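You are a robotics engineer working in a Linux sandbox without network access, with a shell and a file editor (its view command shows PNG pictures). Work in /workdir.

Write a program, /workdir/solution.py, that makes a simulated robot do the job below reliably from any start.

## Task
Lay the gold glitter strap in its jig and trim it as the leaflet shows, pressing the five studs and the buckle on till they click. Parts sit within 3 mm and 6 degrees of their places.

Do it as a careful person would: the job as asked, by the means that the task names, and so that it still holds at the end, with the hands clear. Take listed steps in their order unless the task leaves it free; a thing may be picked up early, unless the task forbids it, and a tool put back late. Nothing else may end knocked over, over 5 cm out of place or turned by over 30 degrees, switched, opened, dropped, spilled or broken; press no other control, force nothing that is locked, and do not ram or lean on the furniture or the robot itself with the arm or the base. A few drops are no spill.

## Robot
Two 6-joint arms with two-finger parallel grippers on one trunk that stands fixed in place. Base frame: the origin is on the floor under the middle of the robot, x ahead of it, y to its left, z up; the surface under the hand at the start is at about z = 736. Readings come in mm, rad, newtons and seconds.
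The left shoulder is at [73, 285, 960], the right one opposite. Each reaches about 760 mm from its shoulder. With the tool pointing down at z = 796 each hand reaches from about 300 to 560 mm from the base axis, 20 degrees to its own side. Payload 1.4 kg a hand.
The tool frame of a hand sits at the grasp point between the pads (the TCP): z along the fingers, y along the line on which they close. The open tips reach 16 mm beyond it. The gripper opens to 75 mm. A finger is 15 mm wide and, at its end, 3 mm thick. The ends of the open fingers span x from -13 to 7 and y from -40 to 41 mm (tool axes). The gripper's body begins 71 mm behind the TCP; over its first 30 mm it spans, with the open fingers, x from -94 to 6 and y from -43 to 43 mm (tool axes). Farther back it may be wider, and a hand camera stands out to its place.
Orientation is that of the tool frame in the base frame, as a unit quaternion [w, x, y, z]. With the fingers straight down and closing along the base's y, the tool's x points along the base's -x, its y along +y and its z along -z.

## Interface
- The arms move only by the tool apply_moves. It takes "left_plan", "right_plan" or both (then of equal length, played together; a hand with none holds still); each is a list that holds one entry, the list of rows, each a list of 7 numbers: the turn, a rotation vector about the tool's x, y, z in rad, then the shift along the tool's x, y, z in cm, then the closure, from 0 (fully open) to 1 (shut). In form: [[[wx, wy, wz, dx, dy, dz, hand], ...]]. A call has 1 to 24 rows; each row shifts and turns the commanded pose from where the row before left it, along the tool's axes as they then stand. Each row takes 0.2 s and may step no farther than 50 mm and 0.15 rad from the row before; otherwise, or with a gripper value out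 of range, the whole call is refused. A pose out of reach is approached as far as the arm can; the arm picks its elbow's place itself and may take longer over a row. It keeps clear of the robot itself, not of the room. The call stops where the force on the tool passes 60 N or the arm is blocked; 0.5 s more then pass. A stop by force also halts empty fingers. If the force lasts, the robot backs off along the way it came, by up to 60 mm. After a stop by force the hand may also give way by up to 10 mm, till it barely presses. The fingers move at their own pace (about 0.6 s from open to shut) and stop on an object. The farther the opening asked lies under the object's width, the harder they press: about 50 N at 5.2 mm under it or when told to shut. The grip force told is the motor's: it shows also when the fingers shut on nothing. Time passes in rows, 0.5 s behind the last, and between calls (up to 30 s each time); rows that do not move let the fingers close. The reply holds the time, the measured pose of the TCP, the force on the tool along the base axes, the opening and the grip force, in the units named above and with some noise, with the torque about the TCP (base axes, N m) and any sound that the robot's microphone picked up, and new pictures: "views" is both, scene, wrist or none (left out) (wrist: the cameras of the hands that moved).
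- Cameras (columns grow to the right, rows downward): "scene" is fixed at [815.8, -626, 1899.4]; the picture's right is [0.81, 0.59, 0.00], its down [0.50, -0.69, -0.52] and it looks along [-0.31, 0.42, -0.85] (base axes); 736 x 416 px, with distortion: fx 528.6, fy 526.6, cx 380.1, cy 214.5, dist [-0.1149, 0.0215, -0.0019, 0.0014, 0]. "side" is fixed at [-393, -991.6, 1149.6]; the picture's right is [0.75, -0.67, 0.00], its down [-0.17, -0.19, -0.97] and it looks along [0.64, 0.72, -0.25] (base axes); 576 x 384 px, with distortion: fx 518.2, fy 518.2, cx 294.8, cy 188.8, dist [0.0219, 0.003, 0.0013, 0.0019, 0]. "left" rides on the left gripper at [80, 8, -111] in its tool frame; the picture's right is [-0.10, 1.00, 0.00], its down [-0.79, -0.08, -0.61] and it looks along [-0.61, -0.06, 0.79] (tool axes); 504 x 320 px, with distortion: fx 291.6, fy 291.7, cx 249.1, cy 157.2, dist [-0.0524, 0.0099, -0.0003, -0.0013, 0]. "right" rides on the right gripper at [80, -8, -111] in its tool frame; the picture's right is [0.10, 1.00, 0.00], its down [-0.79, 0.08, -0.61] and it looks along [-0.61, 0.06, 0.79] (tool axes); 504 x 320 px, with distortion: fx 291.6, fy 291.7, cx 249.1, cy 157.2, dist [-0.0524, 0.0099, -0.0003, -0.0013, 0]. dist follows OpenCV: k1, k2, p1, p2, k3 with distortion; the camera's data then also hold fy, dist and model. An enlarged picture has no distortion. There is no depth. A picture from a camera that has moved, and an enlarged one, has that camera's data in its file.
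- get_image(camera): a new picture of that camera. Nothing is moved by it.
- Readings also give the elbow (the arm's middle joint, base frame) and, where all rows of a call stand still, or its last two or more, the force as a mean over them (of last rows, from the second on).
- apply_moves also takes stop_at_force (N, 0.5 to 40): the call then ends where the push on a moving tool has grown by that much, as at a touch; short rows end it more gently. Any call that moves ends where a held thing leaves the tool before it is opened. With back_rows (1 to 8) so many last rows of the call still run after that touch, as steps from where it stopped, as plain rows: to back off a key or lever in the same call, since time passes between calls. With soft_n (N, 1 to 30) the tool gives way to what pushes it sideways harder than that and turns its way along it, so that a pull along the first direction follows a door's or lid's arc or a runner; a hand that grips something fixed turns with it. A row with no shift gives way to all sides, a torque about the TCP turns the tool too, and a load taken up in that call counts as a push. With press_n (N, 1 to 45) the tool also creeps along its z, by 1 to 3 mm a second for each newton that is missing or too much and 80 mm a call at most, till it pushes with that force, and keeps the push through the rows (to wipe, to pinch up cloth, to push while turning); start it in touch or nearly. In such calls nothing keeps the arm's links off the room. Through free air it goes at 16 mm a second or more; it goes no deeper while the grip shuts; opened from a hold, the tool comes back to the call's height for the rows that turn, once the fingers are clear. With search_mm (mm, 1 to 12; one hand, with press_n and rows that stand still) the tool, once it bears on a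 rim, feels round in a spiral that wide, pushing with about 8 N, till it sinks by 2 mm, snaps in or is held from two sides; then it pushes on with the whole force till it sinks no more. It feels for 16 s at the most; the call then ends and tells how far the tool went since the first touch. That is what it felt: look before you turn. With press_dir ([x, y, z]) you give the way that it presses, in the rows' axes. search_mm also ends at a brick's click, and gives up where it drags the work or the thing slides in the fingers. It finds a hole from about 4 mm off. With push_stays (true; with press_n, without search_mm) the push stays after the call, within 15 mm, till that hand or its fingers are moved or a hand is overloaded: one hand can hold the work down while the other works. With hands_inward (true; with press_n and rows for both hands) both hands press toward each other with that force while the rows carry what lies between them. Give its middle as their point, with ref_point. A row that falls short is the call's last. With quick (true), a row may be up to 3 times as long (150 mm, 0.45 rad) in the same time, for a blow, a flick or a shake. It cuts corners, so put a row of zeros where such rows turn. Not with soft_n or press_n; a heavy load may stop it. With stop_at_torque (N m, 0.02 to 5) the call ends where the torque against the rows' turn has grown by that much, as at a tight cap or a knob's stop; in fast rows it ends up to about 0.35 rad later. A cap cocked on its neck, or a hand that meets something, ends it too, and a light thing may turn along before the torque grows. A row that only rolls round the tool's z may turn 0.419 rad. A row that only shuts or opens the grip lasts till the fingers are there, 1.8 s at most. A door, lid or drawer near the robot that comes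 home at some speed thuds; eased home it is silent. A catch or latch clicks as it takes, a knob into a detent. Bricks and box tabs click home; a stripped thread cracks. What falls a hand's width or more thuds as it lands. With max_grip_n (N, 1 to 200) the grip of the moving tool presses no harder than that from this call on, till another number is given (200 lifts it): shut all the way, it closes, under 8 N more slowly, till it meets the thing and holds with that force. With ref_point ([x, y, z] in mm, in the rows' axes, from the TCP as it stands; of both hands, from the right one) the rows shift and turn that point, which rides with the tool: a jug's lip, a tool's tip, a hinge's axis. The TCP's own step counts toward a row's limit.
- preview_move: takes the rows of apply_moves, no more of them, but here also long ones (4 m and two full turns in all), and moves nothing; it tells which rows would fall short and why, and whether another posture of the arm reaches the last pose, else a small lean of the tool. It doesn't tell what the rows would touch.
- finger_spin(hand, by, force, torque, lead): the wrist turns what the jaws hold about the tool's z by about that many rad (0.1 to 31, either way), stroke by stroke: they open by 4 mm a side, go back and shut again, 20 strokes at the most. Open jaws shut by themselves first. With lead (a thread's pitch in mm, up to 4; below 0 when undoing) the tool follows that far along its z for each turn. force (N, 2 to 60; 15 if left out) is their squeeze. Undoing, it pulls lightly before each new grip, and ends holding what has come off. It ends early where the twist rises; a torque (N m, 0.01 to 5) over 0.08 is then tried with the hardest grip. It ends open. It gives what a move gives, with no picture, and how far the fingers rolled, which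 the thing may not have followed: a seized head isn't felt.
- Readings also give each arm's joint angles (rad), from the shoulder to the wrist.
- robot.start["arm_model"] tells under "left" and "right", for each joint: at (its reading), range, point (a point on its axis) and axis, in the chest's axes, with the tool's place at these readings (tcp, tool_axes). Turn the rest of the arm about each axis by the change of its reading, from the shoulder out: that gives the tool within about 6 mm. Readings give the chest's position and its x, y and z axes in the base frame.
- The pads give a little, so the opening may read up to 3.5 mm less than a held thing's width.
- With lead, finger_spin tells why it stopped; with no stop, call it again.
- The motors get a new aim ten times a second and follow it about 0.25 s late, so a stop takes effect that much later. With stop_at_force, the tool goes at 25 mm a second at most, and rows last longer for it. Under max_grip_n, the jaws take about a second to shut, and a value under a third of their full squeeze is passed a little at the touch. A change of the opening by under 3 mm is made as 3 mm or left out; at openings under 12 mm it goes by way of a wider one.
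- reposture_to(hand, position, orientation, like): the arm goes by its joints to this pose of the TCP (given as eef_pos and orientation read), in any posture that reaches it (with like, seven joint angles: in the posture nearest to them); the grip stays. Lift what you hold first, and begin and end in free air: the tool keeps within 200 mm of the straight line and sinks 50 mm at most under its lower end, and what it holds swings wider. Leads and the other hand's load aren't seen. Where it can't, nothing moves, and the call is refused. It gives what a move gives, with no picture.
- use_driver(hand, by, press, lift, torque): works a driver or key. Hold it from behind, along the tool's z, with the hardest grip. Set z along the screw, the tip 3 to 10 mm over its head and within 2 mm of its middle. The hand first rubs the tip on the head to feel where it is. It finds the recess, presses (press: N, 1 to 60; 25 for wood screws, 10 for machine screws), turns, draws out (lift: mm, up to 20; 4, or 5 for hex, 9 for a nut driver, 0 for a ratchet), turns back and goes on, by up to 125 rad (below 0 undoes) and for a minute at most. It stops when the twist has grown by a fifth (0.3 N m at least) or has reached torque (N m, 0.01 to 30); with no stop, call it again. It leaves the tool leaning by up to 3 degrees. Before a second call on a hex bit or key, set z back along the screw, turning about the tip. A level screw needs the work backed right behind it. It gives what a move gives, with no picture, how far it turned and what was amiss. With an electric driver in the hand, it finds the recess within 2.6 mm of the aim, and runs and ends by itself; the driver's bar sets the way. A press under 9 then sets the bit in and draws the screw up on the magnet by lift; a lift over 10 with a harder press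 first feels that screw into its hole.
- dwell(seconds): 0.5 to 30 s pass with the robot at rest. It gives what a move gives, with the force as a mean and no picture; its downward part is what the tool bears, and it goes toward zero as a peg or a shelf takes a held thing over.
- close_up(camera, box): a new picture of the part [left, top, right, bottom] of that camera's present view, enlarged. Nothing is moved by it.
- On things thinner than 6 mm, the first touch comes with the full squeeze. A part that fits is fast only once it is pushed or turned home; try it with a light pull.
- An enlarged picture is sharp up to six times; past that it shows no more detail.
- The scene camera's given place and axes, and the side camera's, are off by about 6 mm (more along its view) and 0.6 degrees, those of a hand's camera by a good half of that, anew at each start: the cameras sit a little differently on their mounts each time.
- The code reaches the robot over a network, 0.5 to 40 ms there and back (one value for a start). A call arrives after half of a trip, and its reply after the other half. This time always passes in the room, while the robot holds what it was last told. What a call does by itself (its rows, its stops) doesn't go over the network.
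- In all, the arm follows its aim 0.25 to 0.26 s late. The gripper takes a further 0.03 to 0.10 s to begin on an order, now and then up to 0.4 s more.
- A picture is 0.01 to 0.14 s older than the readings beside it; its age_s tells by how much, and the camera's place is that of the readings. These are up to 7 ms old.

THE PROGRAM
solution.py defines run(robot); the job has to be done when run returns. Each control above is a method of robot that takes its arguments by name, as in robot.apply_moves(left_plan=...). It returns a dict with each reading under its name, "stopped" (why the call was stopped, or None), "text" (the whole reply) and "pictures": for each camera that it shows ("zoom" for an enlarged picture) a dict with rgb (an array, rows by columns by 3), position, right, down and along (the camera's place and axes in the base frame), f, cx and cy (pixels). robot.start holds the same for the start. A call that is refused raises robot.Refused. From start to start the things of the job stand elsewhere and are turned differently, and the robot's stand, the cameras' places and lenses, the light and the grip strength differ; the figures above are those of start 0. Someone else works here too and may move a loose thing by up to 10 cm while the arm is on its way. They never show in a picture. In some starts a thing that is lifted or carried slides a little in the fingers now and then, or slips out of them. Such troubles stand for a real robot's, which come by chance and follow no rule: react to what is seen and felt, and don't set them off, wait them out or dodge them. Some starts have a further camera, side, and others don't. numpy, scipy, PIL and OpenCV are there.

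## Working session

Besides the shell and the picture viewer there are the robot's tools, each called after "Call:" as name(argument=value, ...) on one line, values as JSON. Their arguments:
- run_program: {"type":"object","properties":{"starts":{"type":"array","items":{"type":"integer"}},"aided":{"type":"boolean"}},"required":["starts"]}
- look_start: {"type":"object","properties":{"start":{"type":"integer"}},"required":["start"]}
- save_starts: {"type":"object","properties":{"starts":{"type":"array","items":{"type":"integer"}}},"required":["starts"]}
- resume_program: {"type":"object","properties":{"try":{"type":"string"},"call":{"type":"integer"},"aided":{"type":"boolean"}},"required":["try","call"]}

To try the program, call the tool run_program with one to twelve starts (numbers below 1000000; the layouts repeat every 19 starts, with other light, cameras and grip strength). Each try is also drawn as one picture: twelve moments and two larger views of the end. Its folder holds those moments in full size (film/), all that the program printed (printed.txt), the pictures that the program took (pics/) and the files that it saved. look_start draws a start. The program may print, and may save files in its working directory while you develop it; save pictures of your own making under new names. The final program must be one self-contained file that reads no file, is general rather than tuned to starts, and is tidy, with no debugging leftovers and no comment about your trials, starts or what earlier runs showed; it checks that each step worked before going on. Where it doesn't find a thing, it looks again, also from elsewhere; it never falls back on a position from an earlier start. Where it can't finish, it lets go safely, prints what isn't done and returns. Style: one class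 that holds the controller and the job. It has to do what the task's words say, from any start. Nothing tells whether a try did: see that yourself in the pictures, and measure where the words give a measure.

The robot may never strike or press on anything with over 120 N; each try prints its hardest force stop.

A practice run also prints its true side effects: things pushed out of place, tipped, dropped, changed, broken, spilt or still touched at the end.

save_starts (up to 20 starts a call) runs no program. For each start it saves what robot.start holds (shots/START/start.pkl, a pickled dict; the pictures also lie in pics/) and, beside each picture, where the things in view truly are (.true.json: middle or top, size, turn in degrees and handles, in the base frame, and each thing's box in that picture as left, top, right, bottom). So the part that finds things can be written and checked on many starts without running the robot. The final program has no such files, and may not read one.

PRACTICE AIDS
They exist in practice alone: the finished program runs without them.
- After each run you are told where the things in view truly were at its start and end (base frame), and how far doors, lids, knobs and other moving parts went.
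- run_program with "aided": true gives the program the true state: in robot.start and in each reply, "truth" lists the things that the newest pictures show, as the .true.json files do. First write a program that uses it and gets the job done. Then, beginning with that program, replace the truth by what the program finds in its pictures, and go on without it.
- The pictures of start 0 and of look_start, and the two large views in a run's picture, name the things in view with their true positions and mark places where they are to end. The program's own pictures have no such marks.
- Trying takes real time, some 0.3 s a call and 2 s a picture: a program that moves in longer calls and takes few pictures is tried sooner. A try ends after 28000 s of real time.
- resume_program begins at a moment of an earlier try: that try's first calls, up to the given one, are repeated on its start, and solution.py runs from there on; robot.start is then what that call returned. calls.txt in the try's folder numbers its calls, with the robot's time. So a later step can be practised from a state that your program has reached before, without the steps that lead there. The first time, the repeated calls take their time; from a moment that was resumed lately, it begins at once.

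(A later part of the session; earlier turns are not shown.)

Call:
run_program(starts=[47,35,8,38,1,51,52,53,54,55,56,57], aided=true)

```text
start 47: the program ran to its end; ended at 809 s after 598 calls; force stops 0; side effects: none; picture: runs/043_start47/film.png
truly, at the start (base frame, mm): glitter strap middle [356.0, 206.0, 757.0], turned 91.0 degrees; large petal ring middle [397.0, -76.0, 744.0], turned 38.0 degrees; small petal ring middle [495.0, -156.0, 744.0], turned 29.0 degrees; yellow bead stud middle [289.0, 159.0, 746.0], turned -141.0 degrees; teal jewel stud middle [323.0, -181.0, 746.0], turned -60.0 degrees; teal jewel stud middle [499.0, 303.0, 746.0], turned 113.0 degrees; red jewel stud middle [551.0, -71.0, 746.0], turned 142.0 degrees; red jewel stud middle [486.0, -105.0, 746.0], turned -174.0 degrees; trim buckle middle [390.0, 86.0, 744.0], turned 70.0 degrees
truly, at the end (base frame, mm): glitter strap middle [448.0, 197.0, 775.0], turned -83.0 degrees; large petal ring middle [451.0, 183.0, 770.0], turned -143.0 degrees; small petal ring middle [450.0, 183.0, 778.0], turned 128.0 degrees; yellow bead stud middle [450.0, 183.0, 789.0], turned -72.0 degrees; teal jewel stud middle [455.0, 144.0, 773.0], turned 0.0 degrees; teal jewel stud middle [445.0, 222.0, 773.0], turned -127.0 degrees; red jewel stud middle [458.0, 121.0, 773.0], turned -159.0 degrees; red jewel stud middle [442.0, 245.0, 773.0], turned -51.0 degrees; trim buckle middle [438.0, 282.0, 770.0], turned 97.0 degrees
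Done: the strap lies in its jig with all its trims on.
[0l p1 [1l p3 [2r [2r [2l p3 [3l p1 snap F28 [4l p1 snap F20 [5l p1 snap F19 [6r [6l p1 snap F18 [7r [7l p2 snap F26 [8l p1 snap F38 BACK | real 627 cpu 79

start 35: the program ran to its end; ended at 778 s after 593 calls; force stops 0; side effects: none; picture: runs/043_start35/film.png
truly, at the start (base frame, mm): glitter strap middle [543.0, 146.0, 767.0], turned 99.0 degrees; large petal ring middle [475.0, -358.0, 742.0], turned -74.0 degrees; small petal ring middle [287.0, -412.0, 742.0], turned -136.0 degrees; yellow bead stud middle [332.0, -39.0, 744.0], turned 19.0 degrees; teal jewel stud middle [391.0, -104.0, 744.0], turned -36.0 degrees; teal jewel stud middle [424.0, -173.0, 744.0], turned 132.0 degrees; red jewel stud middle [552.0, -418.0, 744.0], turned -19.0 degrees; red jewel stud middle [587.0, -334.0, 744.0], turned -15.0 degrees; trim buckle middle [333.0, -272.0, 742.0], turned -171.0 degrees; strap leaflet middle [700.0, -50.0, 868.0], turned -91.0 degrees
truly, at the end (base frame, mm): glitter strap middle [476.0, -85.0, 771.0], turned -94.0 degrees; large petal ring middle [475.0, -98.0, 767.0], turned -153.0 degrees; small petal ring middle [475.0, -98.0, 774.0], turned 54.0 degrees; yellow bead stud middle [475.0, -98.0, 784.0], turned 35.0 degrees; teal jewel stud middle [477.0, -61.0, 769.0], turned 37.0 degrees; teal jewel stud middle [473.0, -135.0, 769.0], turned -166.0 degrees; red jewel stud middle [471.0, -157.0, 769.0], turned -29.0 degrees; red jewel stud middle [479.0, -39.0, 769.0], turned 85.0 degrees; trim buckle middle [481.0, -4.0, 767.0], turned -93.0 degrees
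Done: the strap lies in its jig with all its trims on.
[0l [0r p1 [1r p3 [2r p1 [3r p5 snap F29 [4r p1 snap F29 [5r p1 snap F35 [6r p1 snap F35 [7r p9 snap F30 [8r p1 F49 snap TOP35 BAD8 BACK | real 686 cpu 83

start 8: the program ran to its end; ended at 721 s after 536 calls; force stops 0; side effects: none; picture: runs/043_start8/film.png
truly, at the start (base frame, mm): glitter strap middle [390.0, 173.0, 768.0], turned -60.0 degrees; large petal ring middle [229.0, -218.0, 752.0], turned -103.0 degrees; small petal ring middle [233.0, -139.0, 752.0], turned 78.0 degrees; yellow bead stud middle [250.0, -51.0, 754.0], turned -96.0 degrees; teal jewel stud middle [257.0, -354.0, 754.0], turned 145.0 degrees; teal jewel stud middle [410.0, -139.0, 754.0], turned -151.0 degrees; red jewel stud middle [284.0, -223.0, 754.0], turned -122.0 degrees; red jewel stud middle [427.0, -97.0, 754.0], turned 15.0 degrees; trim buckle middle [341.0, -239.0, 752.0], turned -79.0 degrees; strap leaflet middle [614.0, -28.0, 887.0], turned -99.0 degrees
truly, at the end (base frame, mm): glitter strap middle [360.0, -23.0, 783.0], turned -96.0 degrees; large petal ring middle [359.0, -37.0, 778.0], turned 83.0 degrees; small petal ring middle [359.0, -37.0, 786.0], turned -126.0 degrees; yellow bead stud middle [358.0, -37.0, 797.0], turned 174.0 degrees; teal jewel stud middle [363.0, 2.0, 781.0], turned -35.0 degrees; teal jewel stud middle [354.0, -77.0, 781.0], turned 99.0 degrees; red jewel stud middle [352.0, -100.0, 781.0], turned 109.0 degrees; red jewel stud middle [365.0, 26.0, 781.0], turned 85.0 degrees; trim buckle middle [370.0, 63.0, 779.0], turned -96.0 degrees
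Done: the strap lies in its jig with all its trims on.
[0l p1 [1r p3 [2r p3 [3r p3 snap F28 [4r p1 snap F34 [5r p2 snap F26 [6r p3 snap F32 [7r p1 snap F23 [8r p1 snap F21 BACK | real 615 cpu 77

start 38: the program ran to its end; ended at 1036 s after 798 calls; force stops 0; side effects: none; picture: runs/043_start38/film.png
truly, at the start (base frame, mm): glitter strap middle [455.0, 164.0, 766.0], turned -51.0 degrees; large petal ring middle [585.0, -230.0, 740.0], turned -120.0 degrees; small petal ring middle [369.0, -210.0, 740.0], turned -180.0 degrees; yellow bead stud middle [401.0, -350.0, 742.0], turned 142.0 degrees; teal jewel stud middle [313.0, -299.0, 742.0], turned 145.0 degrees; teal jewel stud middle [369.0, -416.0, 742.0], turned 88.0 degrees; red jewel stud middle [472.0, -377.0, 742.0], turned -174.0 degrees; red jewel stud middle [583.0, -356.0, 742.0], turned 6.0 degrees; trim buckle middle [418.0, -104.0, 740.0], turned -54.0 degrees
truly, at the end (base frame, mm): glitter strap middle [503.0, -71.0, 773.0], turned -98.0 degrees; large petal ring middle [502.0, -86.0, 768.0], turned 140.0 degrees; small petal ring middle [502.0, -85.0, 777.0], turned 170.0 degrees; yellow bead stud middle [501.0, -86.0, 788.0], turned 19.0 degrees; teal jewel stud middle [495.0, -128.0, 771.0], turned 12.0 degrees; teal jewel stud middle [507.0, -44.0, 771.0], turned -77.0 degrees; red jewel stud middle [511.0, -18.0, 771.0], turned -35.0 degrees; red jewel stud middle [492.0, -153.0, 771.0], turned -20.0 degrees; trim buckle middle [517.0, 21.0, 768.0], turned -98.0 degrees
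Trouble with the strap: stopped in row 3 (left hand): the held thing left the tool; the commanded pose is now the measured one
Done: the strap lies in its jig with all its trims on.
[0l STOP BACK BAD0 FIND [0r p1 [1r p1 [2r p2 [3r FIND [3r p2 F48 snap TOP39 BAD3 [4r p1 F48 snap TOP33 BAD4 [5r p4 snap F34 [6r p1 F49 snap TOP32 BAD6 [7r p4 F51 snap TOP29 BAD7 [8r [8l p1 snap F38 BACK | real 870 cpu 94

start 1: the program ran to its end; ended at 856 s after 653 calls; force stops 0; side effects: none; picture: runs/043_start1/film.png
truly, at the start (base frame, mm): glitter strap middle [439.0, 233.0, 768.0], turned 64.0 degrees; large petal ring middle [599.0, 191.0, 752.0], turned 150.0 degrees; small petal ring middle [546.0, 14.0, 752.0], turned 59.0 degrees; yellow bead stud middle [397.0, 51.0, 755.0], turned 139.0 degrees; teal jewel stud middle [307.0, -104.0, 755.0], turned 139.0 degrees; teal jewel stud middle [601.0, -16.0, 755.0], turned 151.0 degrees; red jewel stud middle [426.0, -132.0, 755.0], turned 47.0 degrees; red jewel stud middle [626.0, 90.0, 755.0], turned 167.0 degrees; trim buckle middle [399.0, -58.0, 752.0], turned 13.0 degrees
truly, at the end (base frame, mm): glitter strap middle [520.0, 204.0, 785.0], turned -100.0 degrees; large petal ring middle [517.0, 190.0, 780.0], turned -159.0 degrees; small petal ring middle [517.0, 190.0, 788.0], turned 112.0 degrees; yellow bead stud middle [517.0, 190.0, 799.0], turned 107.0 degrees; teal jewel stud middle [510.0, 149.0, 782.0], turned -170.0 degrees; teal jewel stud middle [524.0, 230.0, 782.0], turned -158.0 degrees; red jewel stud middle [506.0, 125.0, 782.0], turned 134.0 degrees; red jewel stud middle [529.0, 255.0, 782.0], turned -12.0 degrees; trim buckle middle [536.0, 293.0, 780.0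], turned 80.0 degrees
Done: the strap lies in its jig with all its trims on.
[0l [0l p1 [1l p3 [2l [2l p3 [3l p2 snap F11 [4r [4l p1 snap F11 [5l snap p1 F5 [6l [6l snap p1 F4 [7r [7r [7l snap p1 F6 [8l p1 snap F19 BACK | real 668 cpu 86

start 51: the program ran to its end; ended at 674 s after 504 calls; force stops 0; side effects: none; picture: runs/043_start51/film.png
truly, at the start (base frame, mm): glitter strap middle [443.0, 235.0, 771.0], turned -175.0 degrees; large petal ring middle [341.0, -155.0, 747.0], turned 98.0 degrees; small petal ring middle [337.0, -286.0, 747.0], turned 90.0 degrees; yellow bead stud middle [316.0, -13.0, 749.0], turned 118.0 degrees; teal jewel stud middle [385.0, -331.0, 749.0], turned 16.0 degrees; teal jewel stud middle [453.0, -139.0, 749.0], turned 102.0 degrees; red jewel stud middle [451.0, -37.0, 749.0], turned 99.0 degrees; red jewel stud middle [515.0, -414.0, 749.0], turned -123.0 degrees; trim buckle middle [350.0, -222.0, 747.0], turned 5.0 degrees; strap leaflet middle [640.0, -57.0, 873.0], turned -94.0 degrees
truly, at the end (base frame, mm): glitter strap middle [390.0, -40.0, 777.0], turned -86.0 degrees; large petal ring middle [392.0, -52.0, 772.0], turned 93.0 degrees; small petal ring middle [392.0, -52.0, 780.0], turned -176.0 degrees; yellow bead stud middle [391.0, -53.0, 790.0], turned -180.0 degrees; teal jewel stud middle [389.0, -16.0, 775.0], turned -102.0 degrees; teal jewel stud middle [394.0, -90.0, 775.0], turned 21.0 degrees; red jewel stud middle [396.0, -112.0, 775.0], turned 90.0 degrees; red jewel stud middle [387.0, 6.0, 775.0], turned 137.0 degrees; trim buckle middle [384.0, 42.0, 772.0], turned 94.0 degrees
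Done: the strap lies in its jig with all its trims on.
[0l p1 [1r p2 [2r p1 [3r p1 snap F20 [4r p1 snap F34 [5r p1 snap F35 [6r p1 snap F27 [7r p1 snap F21 [8r p3 snap F11 BACK | real 579 cpu 77

start 52: the program ran to its end; ended at 950 s after 674 calls; force stops 0; side effects: none; picture: runs/043_start52/film.png
truly, at the start (base frame, mm): glitter strap middle [501.0, 341.0, 743.0], turned 29.0 degrees; large petal ring middle [356.0, -321.0, 734.0], turned -18.0 degrees; small petal ring middle [361.0, -237.0, 734.0], turned -68.0 degrees; yellow bead stud middle [554.0, -97.0, 736.0], turned -49.0 degrees; teal jewel stud middle [589.0, -99.0, 736.0], turned 113.0 degrees; teal jewel stud middle [468.0, -211.0, 736.0], turned 132.0 degrees; red jewel stud middle [404.0, 150.0, 736.0], turned -162.0 degrees; red jewel stud middle [587.0, -194.0, 736.0], turned -104.0 degrees; trim buckle middle [342.0, -159.0, 734.0], turned 124.0 degrees
truly, at the end (base frame, mm): glitter strap middle [506.0, 6.0, 763.0], turned -97.0 degrees; large petal ring middle [504.0, -7.0, 759.0], turned 24.0 degrees; small petal ring middle [504.0, -6.0, 766.0], turned -6.0 degrees; yellow bead stud middle [504.0, -7.0, 776.0], turned -177.0 degrees; teal jewel stud middle [509.0, 30.0, 761.0], turned 18.0 degrees; teal jewel stud middle [500.0, -44.0, 761.0], turned 102.0 degrees; red jewel stud middle [511.0, 52.0, 761.0], turned -171.0 degrees; red jewel stud middle [497.0, -66.0, 761.0], turned 68.0 degrees; trim buckle middle [515.0, 87.0, 759.0], turned 84.0 degrees
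Trouble with the first teal stud: the first teal stud isn't under the fingers
Done: the strap lies in its jig with all its trims on.
[0l [0l p1 [1r p1 [2r p3 [3r p1 snap F11 [4r [4l BACK [4l [4l p1 snap F21 [5r p3 snap F11 [6l p1 snap F21 [7r p1 snap F21 [8r [8l p4 snap F32 BACK | real 729 cpu 86

start 53: the program ran to its end; ended at 852 s after 583 calls; force stops 0; side effects: none; picture: runs/043_start53/film.png
truly, at the start (base frame, mm): glitter strap middle [309.0, 79.0, 761.0], turned -40.0 degrees; large petal ring middle [545.0, -160.0, 740.0], turned -138.0 degrees; small petal ring middle [382.0, -157.0, 740.0], turned 126.0 degrees; yellow bead stud middle [316.0, 56.0, 743.0], turned -45.0 degrees; teal jewel stud middle [480.0, -125.0, 743.0], turned -148.0 degrees; teal jewel stud middle [475.0, -207.0, 743.0], turned 4.0 degrees; red jewel stud middle [570.0, -63.0, 743.0], turned 126.0 degrees; red jewel stud middle [454.0, -252.0, 743.0], turned 16.0 degrees; trim buckle middle [479.0, 124.0, 740.0], turned -147.0 degrees; strap leaflet middle [561.0, 283.0, 860.0], turned -54.0 degrees
truly, at the end (base frame, mm): glitter strap middle [403.0, 95.0, 774.0], turned -57.0 degrees; large petal ring middle [412.0, 82.0, 769.0], turned -117.0 degrees; small petal ring middle [412.0, 82.0, 778.0], turned 153.0 degrees; yellow bead stud middle [412.0, 82.0, 789.0], turned 44.0 degrees; teal jewel stud middle [388.0, 118.0, 772.0], turned -108.0 degrees; teal jewel stud middle [435.0, 46.0, 772.0], turned 12.0 degrees; red jewel stud middle [450.0, 24.0, 772.0], turned -84.0 degrees; red jewel stud middle [374.0, 140.0, 772.0], turned -164.0 degrees; trim buckle middle [351.0, 174.0, 769.0], turned -56.0 degrees
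truly, parts that move: label printer power switch turns from 0 (shut) to 90 (open) degrees: -0 at the start, -0 to -0 on the way, -0 at the end
Done: the strap lies in its jig with all its trims on.
[0l p2 FIND [1r p3 [2r p2 [3l p1 snap F10 [4r [4l p1 snap F21 [5r p1 snap F22 [6r [6l p1 snap F20 [7r p1 snap F20 [8l p1 snap F19 BACK | real 653 cpu 82

start 54: the program ran to its end; ended at 874 s after 623 calls; force stops 0; side effects: none; picture: runs/043_start54/film.png
truly, at the start (base frame, mm): glitter strap middle [543.0, 146.0, 767.0], turned 99.0 degrees; large petal ring middle [475.0, -358.0, 742.0], turned -74.0 degrees; small petal ring middle [286.0, -412.0, 742.0], turned -136.0 degrees; yellow bead stud middle [332.0, -39.0, 744.0], turned 19.0 degrees; teal jewel stud middle [390.0, -104.0, 744.0], turned -36.0 degrees; teal jewel stud middle [424.0, -173.0, 744.0], turned 132.0 degrees; red jewel stud middle [551.0, -418.0, 744.0], turned -20.0 degrees; red jewel stud middle [587.0, -334.0, 744.0], turned -15.0 degrees; trim buckle middle [333.0, -272.0, 742.0], turned -171.0 degrees; strap leaflet middle [700.0, -50.0, 868.0], turned -91.0 degrees
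truly, at the end (base frame, mm): glitter strap middle [476.0, -85.0, 771.0], turned -94.0 degrees; large petal ring middle [475.0, -98.0, 767.0], turned -154.0 degrees; small petal ring middle [475.0, -99.0, 774.0], turned 55.0 degrees; yellow bead stud middle [475.0, -99.0, 784.0], turned 21.0 degrees; teal jewel stud middle [477.0, -62.0, 769.0], turned -53.0 degrees; teal jewel stud middle [472.0, -136.0, 769.0], turned 133.0 degrees; red jewel stud middle [479.0, -39.0, 769.0], turned -127.0 degrees; red jewel stud middle [471.0, -158.0, 769.0], turned -28.0 degrees; trim buckle middle [481.0, -4.0, 767.0], turned -94.0 degrees
Done: the strap lies in its jig with all its trims on.
[0l [0r FIND [0l p1 [1r p3 [2r p2 [3l FIND [3r p3 snap F29 [4r p4 snap F34 [5r p2 snap F36 [6r p1 snap F28 [7r p4 snap F34 [8r p1 snap F28 BACK | real 712 cpu 90

start 55: the program ran to its end; ended at 1238 s after 896 calls; force stops 0; side effects: none; picture: runs/043_start55/film.png
truly, at the start (base frame, mm): glitter strap middle [461.0, 294.0, 762.0], turned -172.0 degrees; large petal ring middle [494.0, -121.0, 740.0], turned -167.0 degrees; small petal ring middle [548.0, 139.0, 740.0], turned -8.0 degrees; yellow bead stud middle [641.0, -123.0, 743.0], turned 166.0 degrees; teal jewel stud middle [369.0, 51.0, 743.0], turned -159.0 degrees; teal jewel stud middle [494.0, -236.0, 743.0], turned -157.0 degrees; red jewel stud middle [543.0, 8.0, 743.0], turned 48.0 degrees; red jewel stud middle [396.0, -181.0, 743.0], turned -119.0 degrees; trim buckle middle [612.0, -76.0, 740.0], turned -103.0 degrees
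truly, at the end (base frame, mm): glitter strap middle [476.0, 93.0, 772.0], turned -90.0 degrees; large petal ring middle [477.0, 79.0, 767.0], turned -98.0 degrees; small petal ring middle [476.0, 79.0, 775.0], turned -60.0 degrees; yellow bead stud middle [476.0, 79.0, 786.0], turned -76.0 degrees; teal jewel stud middle [476.0, 119.0, 770.0], turned 22.0 degrees; teal jewel stud middle [476.0, 39.0, 770.0], turned -48.0 degrees; red jewel stud middle [476.0, 14.0, 770.0], turned -32.0 degrees; red jewel stud middle [477.0, 143.0, 770.0], turned 42.0 degrees; trim buckle middle [477.0, 182.0, 767.0], turned -90.0 degrees
Trouble with the buckle: something keeps the hand from its place
Done: the strap lies in its jig with all its trims on.
[0l p2 [1r [1l p1 [2l p1 [3r [3l p1 snap F18 [4l p1 snap F21 [5r [5l p1 snap F20 [6r [6l p1 snap F19 [7l p2 snap F20 [8r BACK BAD0 FIND [0l p1 [8r [8l p2 snap F38 BAD1 pop BAD2 snap TOP20 BAD3 BACK | real 886 cpu 116

start 56: the program ran to its end; ended at 738 s after 522 calls; force stops 0; side effects: none; picture: runs/043_start56/film.png
truly, at the start (base frame, mm): glitter strap middle [291.0, 285.0, 747.0], turned -49.0 degrees; large petal ring middle [479.0, -38.0, 734.0], turned -147.0 degrees; small petal ring middle [495.0, -215.0, 734.0], turned -95.0 degrees; yellow bead stud middle [382.0, -105.0, 737.0], turned 54.0 degrees; teal jewel stud middle [345.0, -9.0, 737.0], turned -26.0 degrees; teal jewel stud middle [308.0, -280.0, 737.0], turned -106.0 degrees; red jewel stud middle [266.0, -15.0, 737.0], turned 22.0 degrees; red jewel stud middle [282.0, -53.0, 737.0], turned -170.0 degrees; trim buckle middle [251.0, 108.0, 734.0], turned -136.0 degrees; strap leaflet middle [601.0, 132.0, 870.0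], turned -78.0 degrees
truly, at the end (base frame, mm): glitter strap middle [399.0, 35.0, 765.0], turned -77.0 degrees; large petal ring middle [402.0, 21.0, 761.0], turned -136.0 degrees; small petal ring middle [401.0, 21.0, 769.0], turned -46.0 degrees; yellow bead stud middle [402.0, 21.0, 779.0], turned -137.0 degrees; teal jewel stud middle [393.0, 59.0, 763.0], turned 127.0 degrees; teal jewel stud middle [411.0, -17.0, 763.0], turned -85.0 degrees; red jewel stud middle [387.0, 82.0, 763.0], turned -169.0 degrees; red jewel stud middle [417.0, -40.0, 763.0], turned -158.0 degrees; trim buckle middle [379.0, 119.0, 761.0], turned -76.0 degrees
Done: the strap lies in its jig with all its trims on.
[0l p2 [1r p1 [2r p1 [3l p1 snap F21 [4l p2 snap F20 [5r p1 snap F12 [6l p1 snap F19 [7r p1 snap F19 [8l p1 snap F34 BACK | real 605 cpu 79

start 57: the program ran to its end; ended at 858 s after 645 calls; force stops 0; side effects: none; picture: runs/043_start57/film.png
truly, at the start (base frame, mm): glitter strap middle [455.0, 164.0, 766.0], turned -51.0 degrees; large petal ring middle [585.0, -230.0, 740.0], turned -120.0 degrees; small petal ring middle [369.0, -210.0, 740.0], turned -180.0 degrees; yellow bead stud middle [401.0, -350.0, 742.0], turned 142.0 degrees; teal jewel stud middle [313.0, -299.0, 742.0], turned 145.0 degrees; teal jewel stud middle [369.0, -416.0, 742.0], turned 88.0 degrees; red jewel stud middle [472.0, -377.0, 742.0], turned -174.0 degrees; red jewel stud middle [583.0, -356.0, 742.0], turned 6.0 degrees; trim buckle middle [418.0, -104.0, 740.0], turned -54.0 degrees
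truly, at the end (base frame, mm): glitter strap middle [504.0, -69.0, 773.0], turned -98.0 degrees; large petal ring middle [501.0, -83.0, 768.0], turned -98.0 degrees; small petal ring middle [502.0, -84.0, 777.0], turned -11.0 degrees; yellow bead stud middle [502.0, -84.0, 788.0], turned -90.0 degrees; teal jewel stud middle [496.0, -126.0, 771.0], turned 12.0 degrees; teal jewel stud middle [508.0, -42.0, 771.0], turned 179.0 degrees; red jewel stud middle [511.0, -17.0, 771.0], turned -166.0 degrees; red jewel stud middle [492.0, -151.0, 771.0], turned -155.0 degrees; trim buckle middle [517.0, 23.0, 768.0], turned -98.0 degrees
Done: the strap lies in its jig with all its trims on.
[0l [0r p1 [1r p1 [2r p2 [3r p3 snap F11 [4r snap p1 F4 [5r snap p1 F5 [6r snap p3 F5 [7r p1 snap F13 [8r [8l p1 snap F40 BAD1 BACK | real 661 cpu 83
```

```bash
cd /workdir; cat dev/hooks.py; grep -n "buckle" runs/043_start55/trace.txt | head -20; wc -l runs/043_start55/trace.txt
```

```text
TR=[]; FITS=[]; _refine=refine; CUR=Record(job=None,recent=[])
def say(*a):
    j=CUR.job; TR.append(f'{len(j.robot.log)} '+' '.join(' '.join(f'{x:.2f}' if isinstance(x,float) else str(x) for x in a).split()))
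    if not getattr(CUR,'replay',0): open('trace.txt','a').write(TR[-1]+'\n')
def refine(views,shape,frame,scale,prior,spread,grain):
    f=_refine(views,shape,frame,scale,prior,spread,grain); CUR.last=Record(views=views,shape=shape,fit=f,scale=scale,prior=prior,spread=spread,grain=grain); CUR.recent=CUR.recent[-30:]+[CUR.last]; return f
def keep(tag,l=None):
    l=l or CUR.last; l.tag=f'{len(CUR.job.robot.log)} {tag} {l.fit.quality:.2f}'
    if getattr(CUR,'replay',0) and (CUR.replay==1 or len(CUR.job.robot.log) in CUR.replay): l.views=[Record(**{**vars(v),'cover':v.cover.copy()}) for v in l.views]; FITS.append(l)
    return l
def tw(a,b): return twist_between(a,b)*[1,1,1,57.3,57.3,57.3]
class Dev(StrapTrimmer):
    def __init__(s,r): CUR.job=s; s.verbose=False; s.t0=_t.time(); s.brief=[]; s.pecking=0; super().__init__(r)
    def finish(s): print(' '.join(s.brief),'| real',round(_t.time()-s.t0),'cpu',round(_t.process_time()))
    def fitline(s,tag,l=None,*x):
        l=keep(tag,l); say(' ',tag,'q',float(l.fit.quality),tw(l.prior,l.fit.frame).round(1),'sd',round(float(np.sqrt(np.diag(l.fit.doubt))[:3].max()),1),*x)
    def sight_jig(s,arm): super().sight_jig(arm); s.jq=getattr(s,'jq',[])+[f'{len(s.robot.log)}:{keep("jig").fit.quality:.2f}']
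    def survey(s): super().survey(); say('JIG',float(s.scale),'missing',[p.name for p in s.parts if p.lost])
    def calibrate(s,arm):
        super().calibrate(arm); say('CAL',arm.name,'scale',f'{s.scale:.4f}','off',(arm.offsets/DEG).round(1),'mount',tw(arm.told_mount,arm.mount).round(1),*s.jq); s.jq=[]
    def sight(s,arm,part,*a):
        CUR.recent=[]; o=super().sight(arm,part,*a); l=min(CUR.recent,key=lambda l:norm(l.fit.frame[:3,3]-part.frame[:3,3])) if o else max(CUR.recent,key=lambda l:l.fit.quality); l.prior=a[0]; s.fitline("see",l,*([] if o else ["NO"])); return o
    def sight_load(s,arm,*a):
        g=arm.gripped
        try: return super().sight_load(arm,*a)
        finally:
            L=[l for l in CUR.recent if l.grain==CUR.last.grain][-2:]; k=int(g is not arm.gripped)
            s.fitline('load',L[k],'alt',float(L[1-k].fit.quality),*(['SLID',tw(g,arm.gripped).round(1)] if k else []))
            if k: s.brief.append('slid')
    def sight_seat(s,arm,part):
        try: return super().sight_seat(arm,part)
        finally:
            if arm.load: sh,yaw=s.off_seat(part,s.hand(arm)@arm.held); s.fitline('seat',None,'OFF',sh.round(1),round(yaw/DEG,1),s.true_rel(part),'F',s.reading[arm.name+'_ft_force'][2]); s.pecking+=1
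            else: s.fitline('seat',None,s.true_rel(part))
    def plan(s,part):
        m=super().plan(part); say('PLAN',part.name,m.arm.name,float(m.cost),'tilt',round(np.arcsin(-m.tool[2,0])/DEG),'at',part.frame[:3,3].round(),round(lean(part.frame)/DEG),'halt',None if m.halt is None else m.halt[:2,3],'t',s.reading['time_s']); s.brief.append(f'[{part.step}{m.arm.name[0]}'+'T'*int(is_toppled(part.kind,part.frame))); return m
    def find(s,part): say('FIND',part.name); s.brief.append('FIND'); super().find(part)
    def settle(s,arm,goal,within,*a):
        n=len(s.robot.log); super().settle(arm,goal,within,*a)
        if within<1.3 or len(s.robot.log)-n>7: say('  settle',len(s.robot.log)-n,tw(goal,s.hand(arm)).round(1))
    def set_gap(s,arm,gap):
        super().set_gap(arm,gap)
        if not gap: say('  gap',s.gap(arm),s.reading[arm.name+'_grasp_force'])
    def listen(s,r):
        if r.get('heard') or r.get('stopped'): say('HEARD',r.get('heard'),r.get('stopped')); s.brief.append(str(r.get('heard') or 'STOP'))
        return super().listen(r)
    def send(s,arm,path):
        super().send(arm,path)
        if s.verbose: say('    ',tw(s.verbose[0],s.hand(arm)).round(1),s.reading[arm.name+'_ft_force'],s.gap(arm))
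    def true_rel(s,part):
        T=s.robot.truth
        if not T or part is s.strap: return ''
        st=[t for t in T if 'glitter' in t['name']]
        if not st: return ''
        F=pose(st[0]['centre'],st[0]['yaw']*DEG*UP)@pose((0,0,-13.75*s.scale))
        R=[(apply(inv(F),np.array(t['centre'])-t['size'][2]/2*UP)-s.scale*part.place,t['tilt']) for t in T if part.name.split()[-2:][0] in t['name'] or part.name.split()[0] in t['name']]
        if not R: return ''
        r=min(R,key=lambda r:norm(r[0])); return f'true {r[0].round(1)} {r[1]}'
    def engage(s,arm,part,turn):
        s.inject(arm,'jig'); s.pecking=-2; H=s.hand(arm); say('ENGAGE q',s.joints(arm).round(2),'yaw',round(np.arctan2(-H[1,0],-H[0,0])/DEG))
        try: return super().engage(arm,part,turn)
        finally: s.brief.append(f'p{s.pecking}')
    def press(s,arm,part,point):
        s.verbose=[s.hand(arm)]; n=len(s.robot.log); say('PRESS','grip' if arm.load else 'top')
        try: return super().press(arm,part,point)
        finally: s.verbose=False; s.brief.append(('F' if arm.load else 'TOP')+str(round(max(o[arm.name+'_ft_force'][2] for _,_,o in s.robot.log[n:]))) if not getattr(CUR,'replay',0) else '')
    def inspect(s,part):
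        say('INSPECT',part.name); super().inspect(part); o=part.checked
        sh,yaw=s.off_seat(part,part.frame); say('  ->',part.step,o,sh.round(1),round(yaw/DEG,1))
        if not o: s.brief.append(f'BAD{part.step}')
        return o
    def inject(s,arm,where):
        import os
        if not os.path.exists('/workdir/dev/inject') and not getattr(CUR,'inject',0): return
        if not hasattr(s,'todo'):
            rng=np.random.default_rng(int(s.robot.start['left_eef_pos'][0]*10+s.robot.start['right_eef_pos'][2]*1000)); s.todo={int(k):rng.choice(['mid','jig']) for k in rng.permutation(9)[:4]}
        if arm.load and s.todo.get(arm.load.step)==where:
            del s.todo[arm.load.step]; say('DROP',where); s.brief.append('DROP'+where); g=1-(s.gap(arm)+6)/75
            s.reading=s.robot.apply_moves(**{arm.name+'_plan':[[[0]*6+[g]]*3+[[0]*6+[1]]*3]})
    def deliver(s,arm,part):
        if part.halt is None and getattr(s,'todo',{}).get(part.step)=='mid':
            H=s.hand(arm); s.send(arm,[s.solve(arm,pose(-H[:3,3]*(.4,.4,-.2))@H)])
        s.inject(arm,'mid'); super().deliver(arm,part)
    def back_off(s): say('BACKOFF'); s.brief.append('BACK'); super().back_off()
_print=print
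def print(*a,**k):
    if CUR.job and str(a[0]).startswith(('Trouble','Stopped')): say(*a)
    _print(*a,**k)
242:595 PLAN buckle right 6.99 tilt 30 at [166. 133. -0.] 1 halt [ 0. -110.] t 857.00
249:620 Trouble with the buckle: something keeps the hand from its place
277:699 PLAN buckle right 8.77 tilt 20 at [277. 106. -1.] 0 halt [ 120. -110.] t 1008.00
284:730 PLAN buckle left 0.37 tilt 0 at [ 120. -110. 1.] 0 halt None t 1061.20
312:787 INSPECT buckle
400:890 INSPECT buckle
404 runs/043_start55/trace.txt
```

View /workdir/runs/043_start55/film.png

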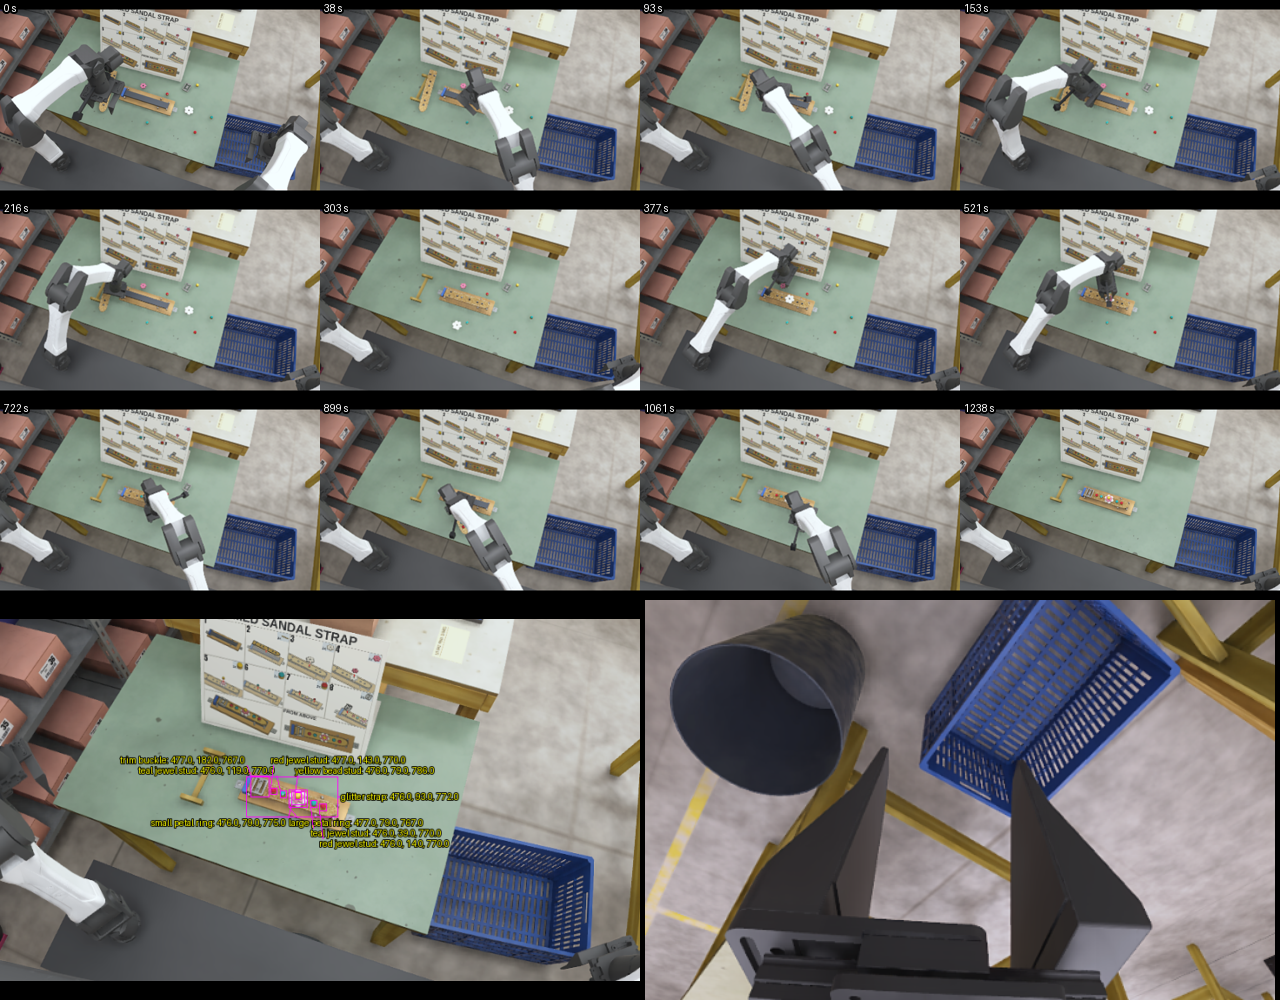

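```bash
cd /workdir && sed -n 238,404p runs/043_start55/trace.txt | cut -c1-170
```

```text
593 INSPECT second red stud
594 seat q 0.42 [-0. 0.3 0. -0. -0.1 -0.3] sd 0.60 true [-0. 0. 1.4] 0
595 see q 0.62 [-0.1 0.1 0.2 0.1 -0.1 0. ] sd 0.50
595 -> 7 True [-0.1 0.1 0.2] 0.00
595 PLAN buckle right 6.99 tilt 30 at [166. 133. -0.] 1 halt [ 0. -110.] t 857.00
602 see q 0.61 [ 0.1 0.6 -0.6 -0.1 0.2 0.9] sd 0.50
605 see q 0.58 [-0. -0.6 0.6 -0. 0.1 0.1] sd 0.40
610 see q 0.56 [-0.1 -0.4 -0.1 -0. -0. -0.1] sd 0.40
611 settle 1 [ 0.6 -0.8 -0.6 0.1 0. 0. ]
612 gap 33.30 53.20
614 load q 0.59 [-0.1 0.3 -0. 0. -0.1 0.1] sd 0.30 alt 0.59
620 Trouble with the buckle: something keeps the hand from its place
620 BACKOFF
629 INSPECT strap
633 seat q 0.52 [ 1. -0.3 1.2 -0.2 -0.1 0. ] sd 0.20
635 see q 0.12 [ 0.6 -0.6 -0.6 -9.5 0.4 0.7] sd 0.80 NO
637 see q 0.12 [ 0.6 -0.7 -0.6 -9.5 1. 1.7] sd 0.80 NO
637 -> 0 False [-3. 1.6 0.3] -0.40
637 FIND strap
650 PLAN strap left 1.03 tilt 0 at [-39. -88. 14.] 7 halt None t 944.50
654 see q 0.44 [ 0.4 -1.4 0.4 0.8 -1. -0.5] sd 0.20
657 see q 0.48 [-0. -0.3 0. 0.1 0. 0.1] sd 0.20
661 see q 0.51 [ 0.1 -0.4 0.3 -0. -0. 0. ] sd 0.10
662 settle 1 [-0.3 0.8 -0.1 0.1 0.4 -0.4]
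663 gap 13.60 52.40
666 load q 0.50 [-0.1 -0.2 0.4 0.1 0.1 0.2] sd 0.10 alt 0.50
668 ENGAGE q [-0.47 1.03 0.83 1.23 0.04 0.63] yaw 99
672 load q 0.49 [-0.1 -0.3 0.5 -0.1 0.3 0.4] sd 0.20 alt 0.49
674 seat q 0.61 [-0.5 0.6 1.1 0.1 -0.2 0.2] sd 0.10 OFF [ 1.5 1.1 16.2] 0.00 F 1.00
678 load q 0.44 [-0. -0.3 0.6 -0.2 0.3 0.5] sd 0.10 alt 0.45
680 seat q 0.59 [-0.7 0.4 1.4 -0.1 -0.3 0.2] sd 0.10 OFF [ 0.1 -1.1 8.5] 0.10 F -0.70
681 settle 1 [0.9 0.6 0.6 0.2 0.7 0.2]
684 seat q 0.58 [-0.5 0.7 1.1 -0.2 -0.2 0.1] sd 0.10 OFF [-0.8 0.3 0. ] 0.50 F 2.40
687 load q 0.46 [-0.1 -0.2 0.6 -0.1 0.5 0.5] sd 0.20 alt 0.46
689 seat q 0.58 [-0.5 0.6 0.8 -0.2 -0.2 0.1] sd 0.10 OFF [-0.8 0.4 -0.1] 0.60 F 4.20
692 INSPECT strap
697 seat q 0.57 [-0.1 -0.1 1.6 -0. -0.1 -0.1] sd 0.10
699 see q 0.44 [-1. -0.6 -0.1 0. -0. 0.3] sd 0.20
699 -> 0 True [-1. -0.6 -0.1] 0.30
699 PLAN buckle right 8.77 tilt 20 at [277. 106. -1.] 0 halt [ 120. -110.] t 1008.00
705 see q 0.68 [-0.1 0.4 -0.4 0.2 0. 0.4] sd 0.40
710 see q 0.64 [-0.1 -0.3 -0.3 0.1 0. -0. ] sd 0.40
712 see q 0.63 [ 0. -0.2 0.3 0. 0. 0.1] sd 0.30
719 settle 7 [ 0.9 -1.4 -0.6 -0.6 -0. -0.1]
720 gap 33.30 52.80
722 load q 0.64 [-0.2 0.5 0.5 0.1 0.2 0.1] sd 0.30 alt 0.64
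730 PLAN buckle left 0.37 tilt 0 at [ 120. -110. 1.] 0 halt None t 1061.20
738 see q 0.65 [-0.2 -0.5 1.9 -0.2 -0.1 -0.2] sd 0.50
744 see q 0.69 [ 0.2 -0.1 0.8 -0.2 -0.1 -0. ] sd 0.40
749 see q 0.74 [-1.5 1. 0.1 -0.1 -0.1 0.2] sd 0.30
752 settle 3 [-0.2 -0.8 -1.1 0.3 0.3 -0.2]
753 gap 33.30 53.20
755 load q 0.73 [ 0. 0.8 0.2 0.3 0.2 -0.5] sd 0.30 alt 0.73
756 ENGAGE q [-0.28 0.84 1.23 1.01 0.03 0.29] yaw 91
761 load q 0.65 [-0. 0.6 0.4 0.1 0.2 -0.5] sd 0.30 alt 0.65
762 seat q 0.47 [-1.7 -1.2 -0.5 -0. -0.2 0.1] sd 0.50 OFF [ 0.9 1. 18.5] 0.60 true [ 1.1 1. 19.9] 0 F 0.00
767 load q 0.62 [-0. 0.6 0.4 0. 0.2 -0.4] sd 0.30 alt 0.62
768 seat q 0.48 [-0.9 -1.5 -0.5 -0.1 -0.1 0.1] sd 0.40 OFF [-0.5 0.1 10.9] 0.60 true [-0.9 0. 11.9] 0 F 0.90
768 settle 0 [-0.5 0.1 0.8 0. -0.1 0.6]
770 seat q 0.48 [ 0.3 -2.1 -1. -0. -0.3 -0.3] sd 0.40 OFF [-0.6 3.6 7.2] 0.50 true [0.1 3. 8.9] 1 F 4.70
772 seat q 0.44 [-1.5 -2.3 -1. -0.1 -0.3 -0.2] sd 0.40 OFF [-0.1 -0.6 1.6] 0.10 true [ 0.1 -1. 2.9] 0 F 1.30
772 PRESS grip
773 [ 1. 0.3 -2.2 0.1 0.1 0.3] [-1.8, 1.0, 11.2] 33.30
774 [-0.1 0.5 -4.3 -0. 0.2 0.3] [-2.7, 0.7, 19.1] 33.30
775 [ 0.1 -1.1 -6.9 -0.2 0.4 0.3] [0.9, -1.2, 26.7] 33.30
776 [ -0.8 -3.4 -12.3 -0.8 0.6 0.3] [0.9, 0.4, 33.2] 33.30
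777 HEARD snap None
777 [ -0.4 -3.3 -14.7 -0.8 0.6 0.3] [1.8, -0.4, 37.7] 33.30
778 [ 1.7 0.4 -5.2 0.1 0.3 0.3] [-3.9, 1.4, 17.9] 33.30
779 [ 2.2 0.6 -2. 0.2 0.4 0.3] [1.8, -0.6, 5.7] 33.30
781 INSPECT strap
785 seat q 0.55 [ 0.4 -0.3 1.2 -0. -0.1 -0. ] sd 0.10
787 see q 0.46 [-1.1 -0.4 0.1 0. 0.1 0.3] sd 0.20
787 -> 0 True [-1.1 -0.4 0.1] 0.30
787 INSPECT buckle
788 seat q 0.43 [-0. 0.3 -0.2 0.1 -0.1 0. ] sd 0.60 true [0.1 0. 0.9] 0
789 see q 0.59 [ 0.1 -0.2 0.5 0. 0. 0.3] sd 0.50
789 -> 8 True [ 0.1 -0.2 0.5] 0.30
789 INSPECT strap
791 seat q 0.56 [ 0.4 -0.3 1.3 -0.1 -0.1 0. ] sd 0.10
793 see q 0.46 [-1.2 -0.5 0.1 0.1 0.1 0.3] sd 0.20
793 -> 0 True [-1.2 -0.5 0.1] 0.30
793 INSPECT large white ring
794 seat q 0.45 [-0.1 -0. -0. 0. -0. -0. ] sd 0.40 true [-0.2 0. 0.9] 0
795 see q 0.61 [ 0.5 -0.3 0.2 0.1 -0. -24.1] sd 0.40
799 see q 0.62 [ 0.4 0.4 -0.2 -0. -0.2 -0.3] sd 0.30
802 see q 0.59 [ 0.2 -0.3 -0. -0. -0.1 0. ] sd 0.30
803 settle 1 [-0.2 -0.4 0.5 0.3 -0.2 0.2]
804 gap 41.10 52.70
806 load q 0.62 [ 0.3 -0.2 0.3 -0. -0. -0.2] sd 0.40 alt 0.62
807 seat q 0.46 [ 0.4 0.3 -0.3 0. -0.3 -0.2] sd 0.40 OFF [ 0.7 -0.7 0. ] -24.30 true [-0.2 0. 0.9] 0 F 3.80
809 load q 0.62 [ 0.4 -0.1 0.3 -0. -0.1 -0.2] sd 0.40 alt 0.62
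810 seat q 0.32 [ 1.2 -0.8 0.4 0.3 -0.6 -0.1] sd 0.50 OFF [-0.4 0.1 0.4] -1.00 true [-0.2 1. 0.9] 4 F 3.80
813 -> 1 False [-1.2 0.2 0.5] -1.00
813 INSPECT strap
817 seat q 0.54 [-1.9 0.9 1.1 -0.1 -0.2 0.3] sd 0.10
819 see q 0.44 [-1. -0.8 0.2 0.1 0.1 0.2] sd 0.20
819 -> 0 True [-1. -0.8 0.2] 0.20
819 INSPECT large white ring
820 seat q 0.44 [-0.1 -0. 0. 0. -0. 0. ] sd 0.40 true [-0.2 0. 0.9] 0
821 see q 0.61 [-0.6 -0.5 0.2 0.1 -0. -0.5] sd 0.40
821 -> 1 True [-0.6 -0.5 0.2] -0.50
821 INSPECT small pink ring
822 seat q 0.44 [-0.1 -0.1 0. 0. 0. 0.1] sd 0.30 true [-0.2 1. 0.8] 0
823 see q 0.55 [-0.1 1.1 -0.3 0.1 -0.2 26.1] sd 0.40
827 see q 0.56 [ 0.9 -0.7 0.1 0. -0.1 -0. ] sd 0.30
833 see q 0.60 [ 0.4 -0.2 0.1 -0.1 0. -0. ] sd 0.30
837 settle 4 [ 0.1 -0.2 -0. 0.2 -0. 0.4]
838 gap 28.50 53.50
840 load q 0.56 [ 0.5 -1. -0. -0.1 -0. 0.1] sd 0.40 alt 0.56
841 seat q 0.45 [ 2.4 -1.1 -0.4 -0. -0.2 -0.2] sd 0.20 OFF [0.2 0.9 0. ] 26.40 true [-0.2 1. 0.8] 0 F 3.60
842 HEARD pop None
843 load q 0.55 [ 0. -1.1 -0.1 -0.1 0.1 0.2] sd 0.40 alt 0.55
844 seat q 0.41 [ 1.5 -0.9 -0.2 0. 0. -0.6] sd 0.30 OFF [0.4 0.1 0.7] 1.50 true [-0.2 -1. 1.8] 5 F 5.20
846 load q 0.54 [ 0. -1.1 -0.1 -0.1 0.1 0.2] sd 0.40 alt 0.55
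847 seat q 0.45 [ 1.5 -0.4 -0.1 0. 0.1 -0.6] sd 0.30 OFF [ 0.4 -0.3 1. ] 0.10 true [-0.2 0. 2.8] 6 F 3.30
850 -> 2 False [ 1.1 -1.1 1. ] 0.30
850 INSPECT strap
854 seat q 0.55 [ 0.1 -0.3 1.4 -0. -0.1 -0. ] sd 0.10
856 see q 0.47 [-1.3 -0.5 0.1 0.3 -0. -0.3] sd 0.10
856 -> 0 True [-1.3 -0.5 0.1] -0.30
856 INSPECT small pink ring
857 seat q 0.45 [ 0. -0.1 0. 0. -0.1 0. ] sd 0.40 true [-0.2 0. 0.8] 0
858 see q 0.55 [-0.1 0.1 -0.2 0.1 -0. 0.4] sd 0.40
858 -> 2 True [-0.1 0.1 -0.2] 0.40
858 INSPECT yellow stud
859 seat q 0.45 [-0. -0. 0. 0.1 -0.1 0. ] sd 0.40 true [-0.2 0. 2.2] 0
860 see q 0.58 [-0.4 -0.9 2.5 0.2 0. -0. ] sd 0.50
863 seat q 0.47 [-0.6 1. -0.6 -0. -0.2 0.3] sd 0.30 true [-0.2 0. 2.2] 0
865 seat q 0.45 [-0.9 0.7 -0.6 -0.1 -0.2 0.3] sd 0.30 true [-0.2 0. 2.2] 0
868 settle 3 [ 0.1 -0. 0.4 0.3 0.2 0. ]
869 PRESS top
870 [-0.1 -0.1 -3. -0.3 0.3 0.1] [-3.7, 1.4, 10.3] 1.90
871 HEARD snap None
871 [-0.1 -0.1 -6. -0.4 0.5 0.3] [1.7, -0.8, 20.5] 1.90
872 [-0.1 0.5 -3.5 -0.6 0.4 0.4] [0.0, 1.0, 8.3] 1.90
873 [ 1.1 -0. -2.6 -0.7 0.4 0.2] [-1.1, 0.7, 4.4] 1.90
874 -> 3 False [ 0.5 -1.7 3.1] 0.00
874 INSPECT strap
878 seat q 0.55 [ 0.4 -0.3 1.1 -0.1 -0.1 -0.1] sd 0.10
880 see q 0.45 [-1.1 -0.5 0.1 0.1 0.1 -0.2] sd 0.20
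880 -> 0 True [-1.1 -0.5 0.1] -0.20
880 INSPECT yellow stud
881 seat q 0.44 [-0. -0. 0. 0.1 -0. -0. ] sd 0.40 true [-0.2 0. 1.2] 0
882 see q 0.60 [-0.2 -0.5 1.1 0.2 0. 0. ] sd 0.50
882 -> 3 True [-0.2 -0.5 1.1] 0.00
882 INSPECT first teal stud
883 seat q 0.46 [ 0.1 -0.1 0.2 -0. 0. 0. ] sd 0.40 true [0.3 0. 1.4] 0
884 see q 0.62 [-0.1 0.1 0.2 0.2 -0.1 -0. ] sd 0.50
884 -> 4 True [-0.1 0.1 0.2] 0.00
884 INSPECT second teal stud
885 seat q 0.45 [-0.1 -0.2 0.2 -0.1 -0.1 -0.1] sd 0.50 true [-0.7 0. 1.4] 0
886 see q 0.62 [-0.1 0. 0.2 0.2 0. 0. ] sd 0.50
886 -> 5 True [-0.1 0. 0.2] 0.00
886 INSPECT first red stud
887 seat q 0.48 [ 0. 0.1 0.1 0.1 -0.1 0.1] sd 0.50 true [0.6 1. 1.4] 0
888 see q 0.65 [-0.1 0. 0. 0. -0.1 -0. ] sd 0.50
888 -> 6 True [-0.1 0. 0. ] 0.00
888 INSPECT second red stud
889 seat q 0.44 [ 0. 0.2 0. -0. -0.1 -0.3] sd 0.60 true [-0. 0. 1.4] 0
890 see q 0.62 [-0.1 0.1 0.1 0.1 -0. 0. ] sd 0.60
890 -> 7 True [-0.1 0.1 0.1] 0.00
890 INSPECT buckle
891 seat q 0.43 [-0. 0.2 -0.2 0.1 -0.2 -0. ] sd 0.60 true [0.1 1. 0.9] 0
892 see q 0.60 [ 0. -0.2 0.4 0.1 0.1 0.3] sd 0.50
892 -> 8 True [ 0. -0.2 0.4] 0.30
892 BACKOFF
```

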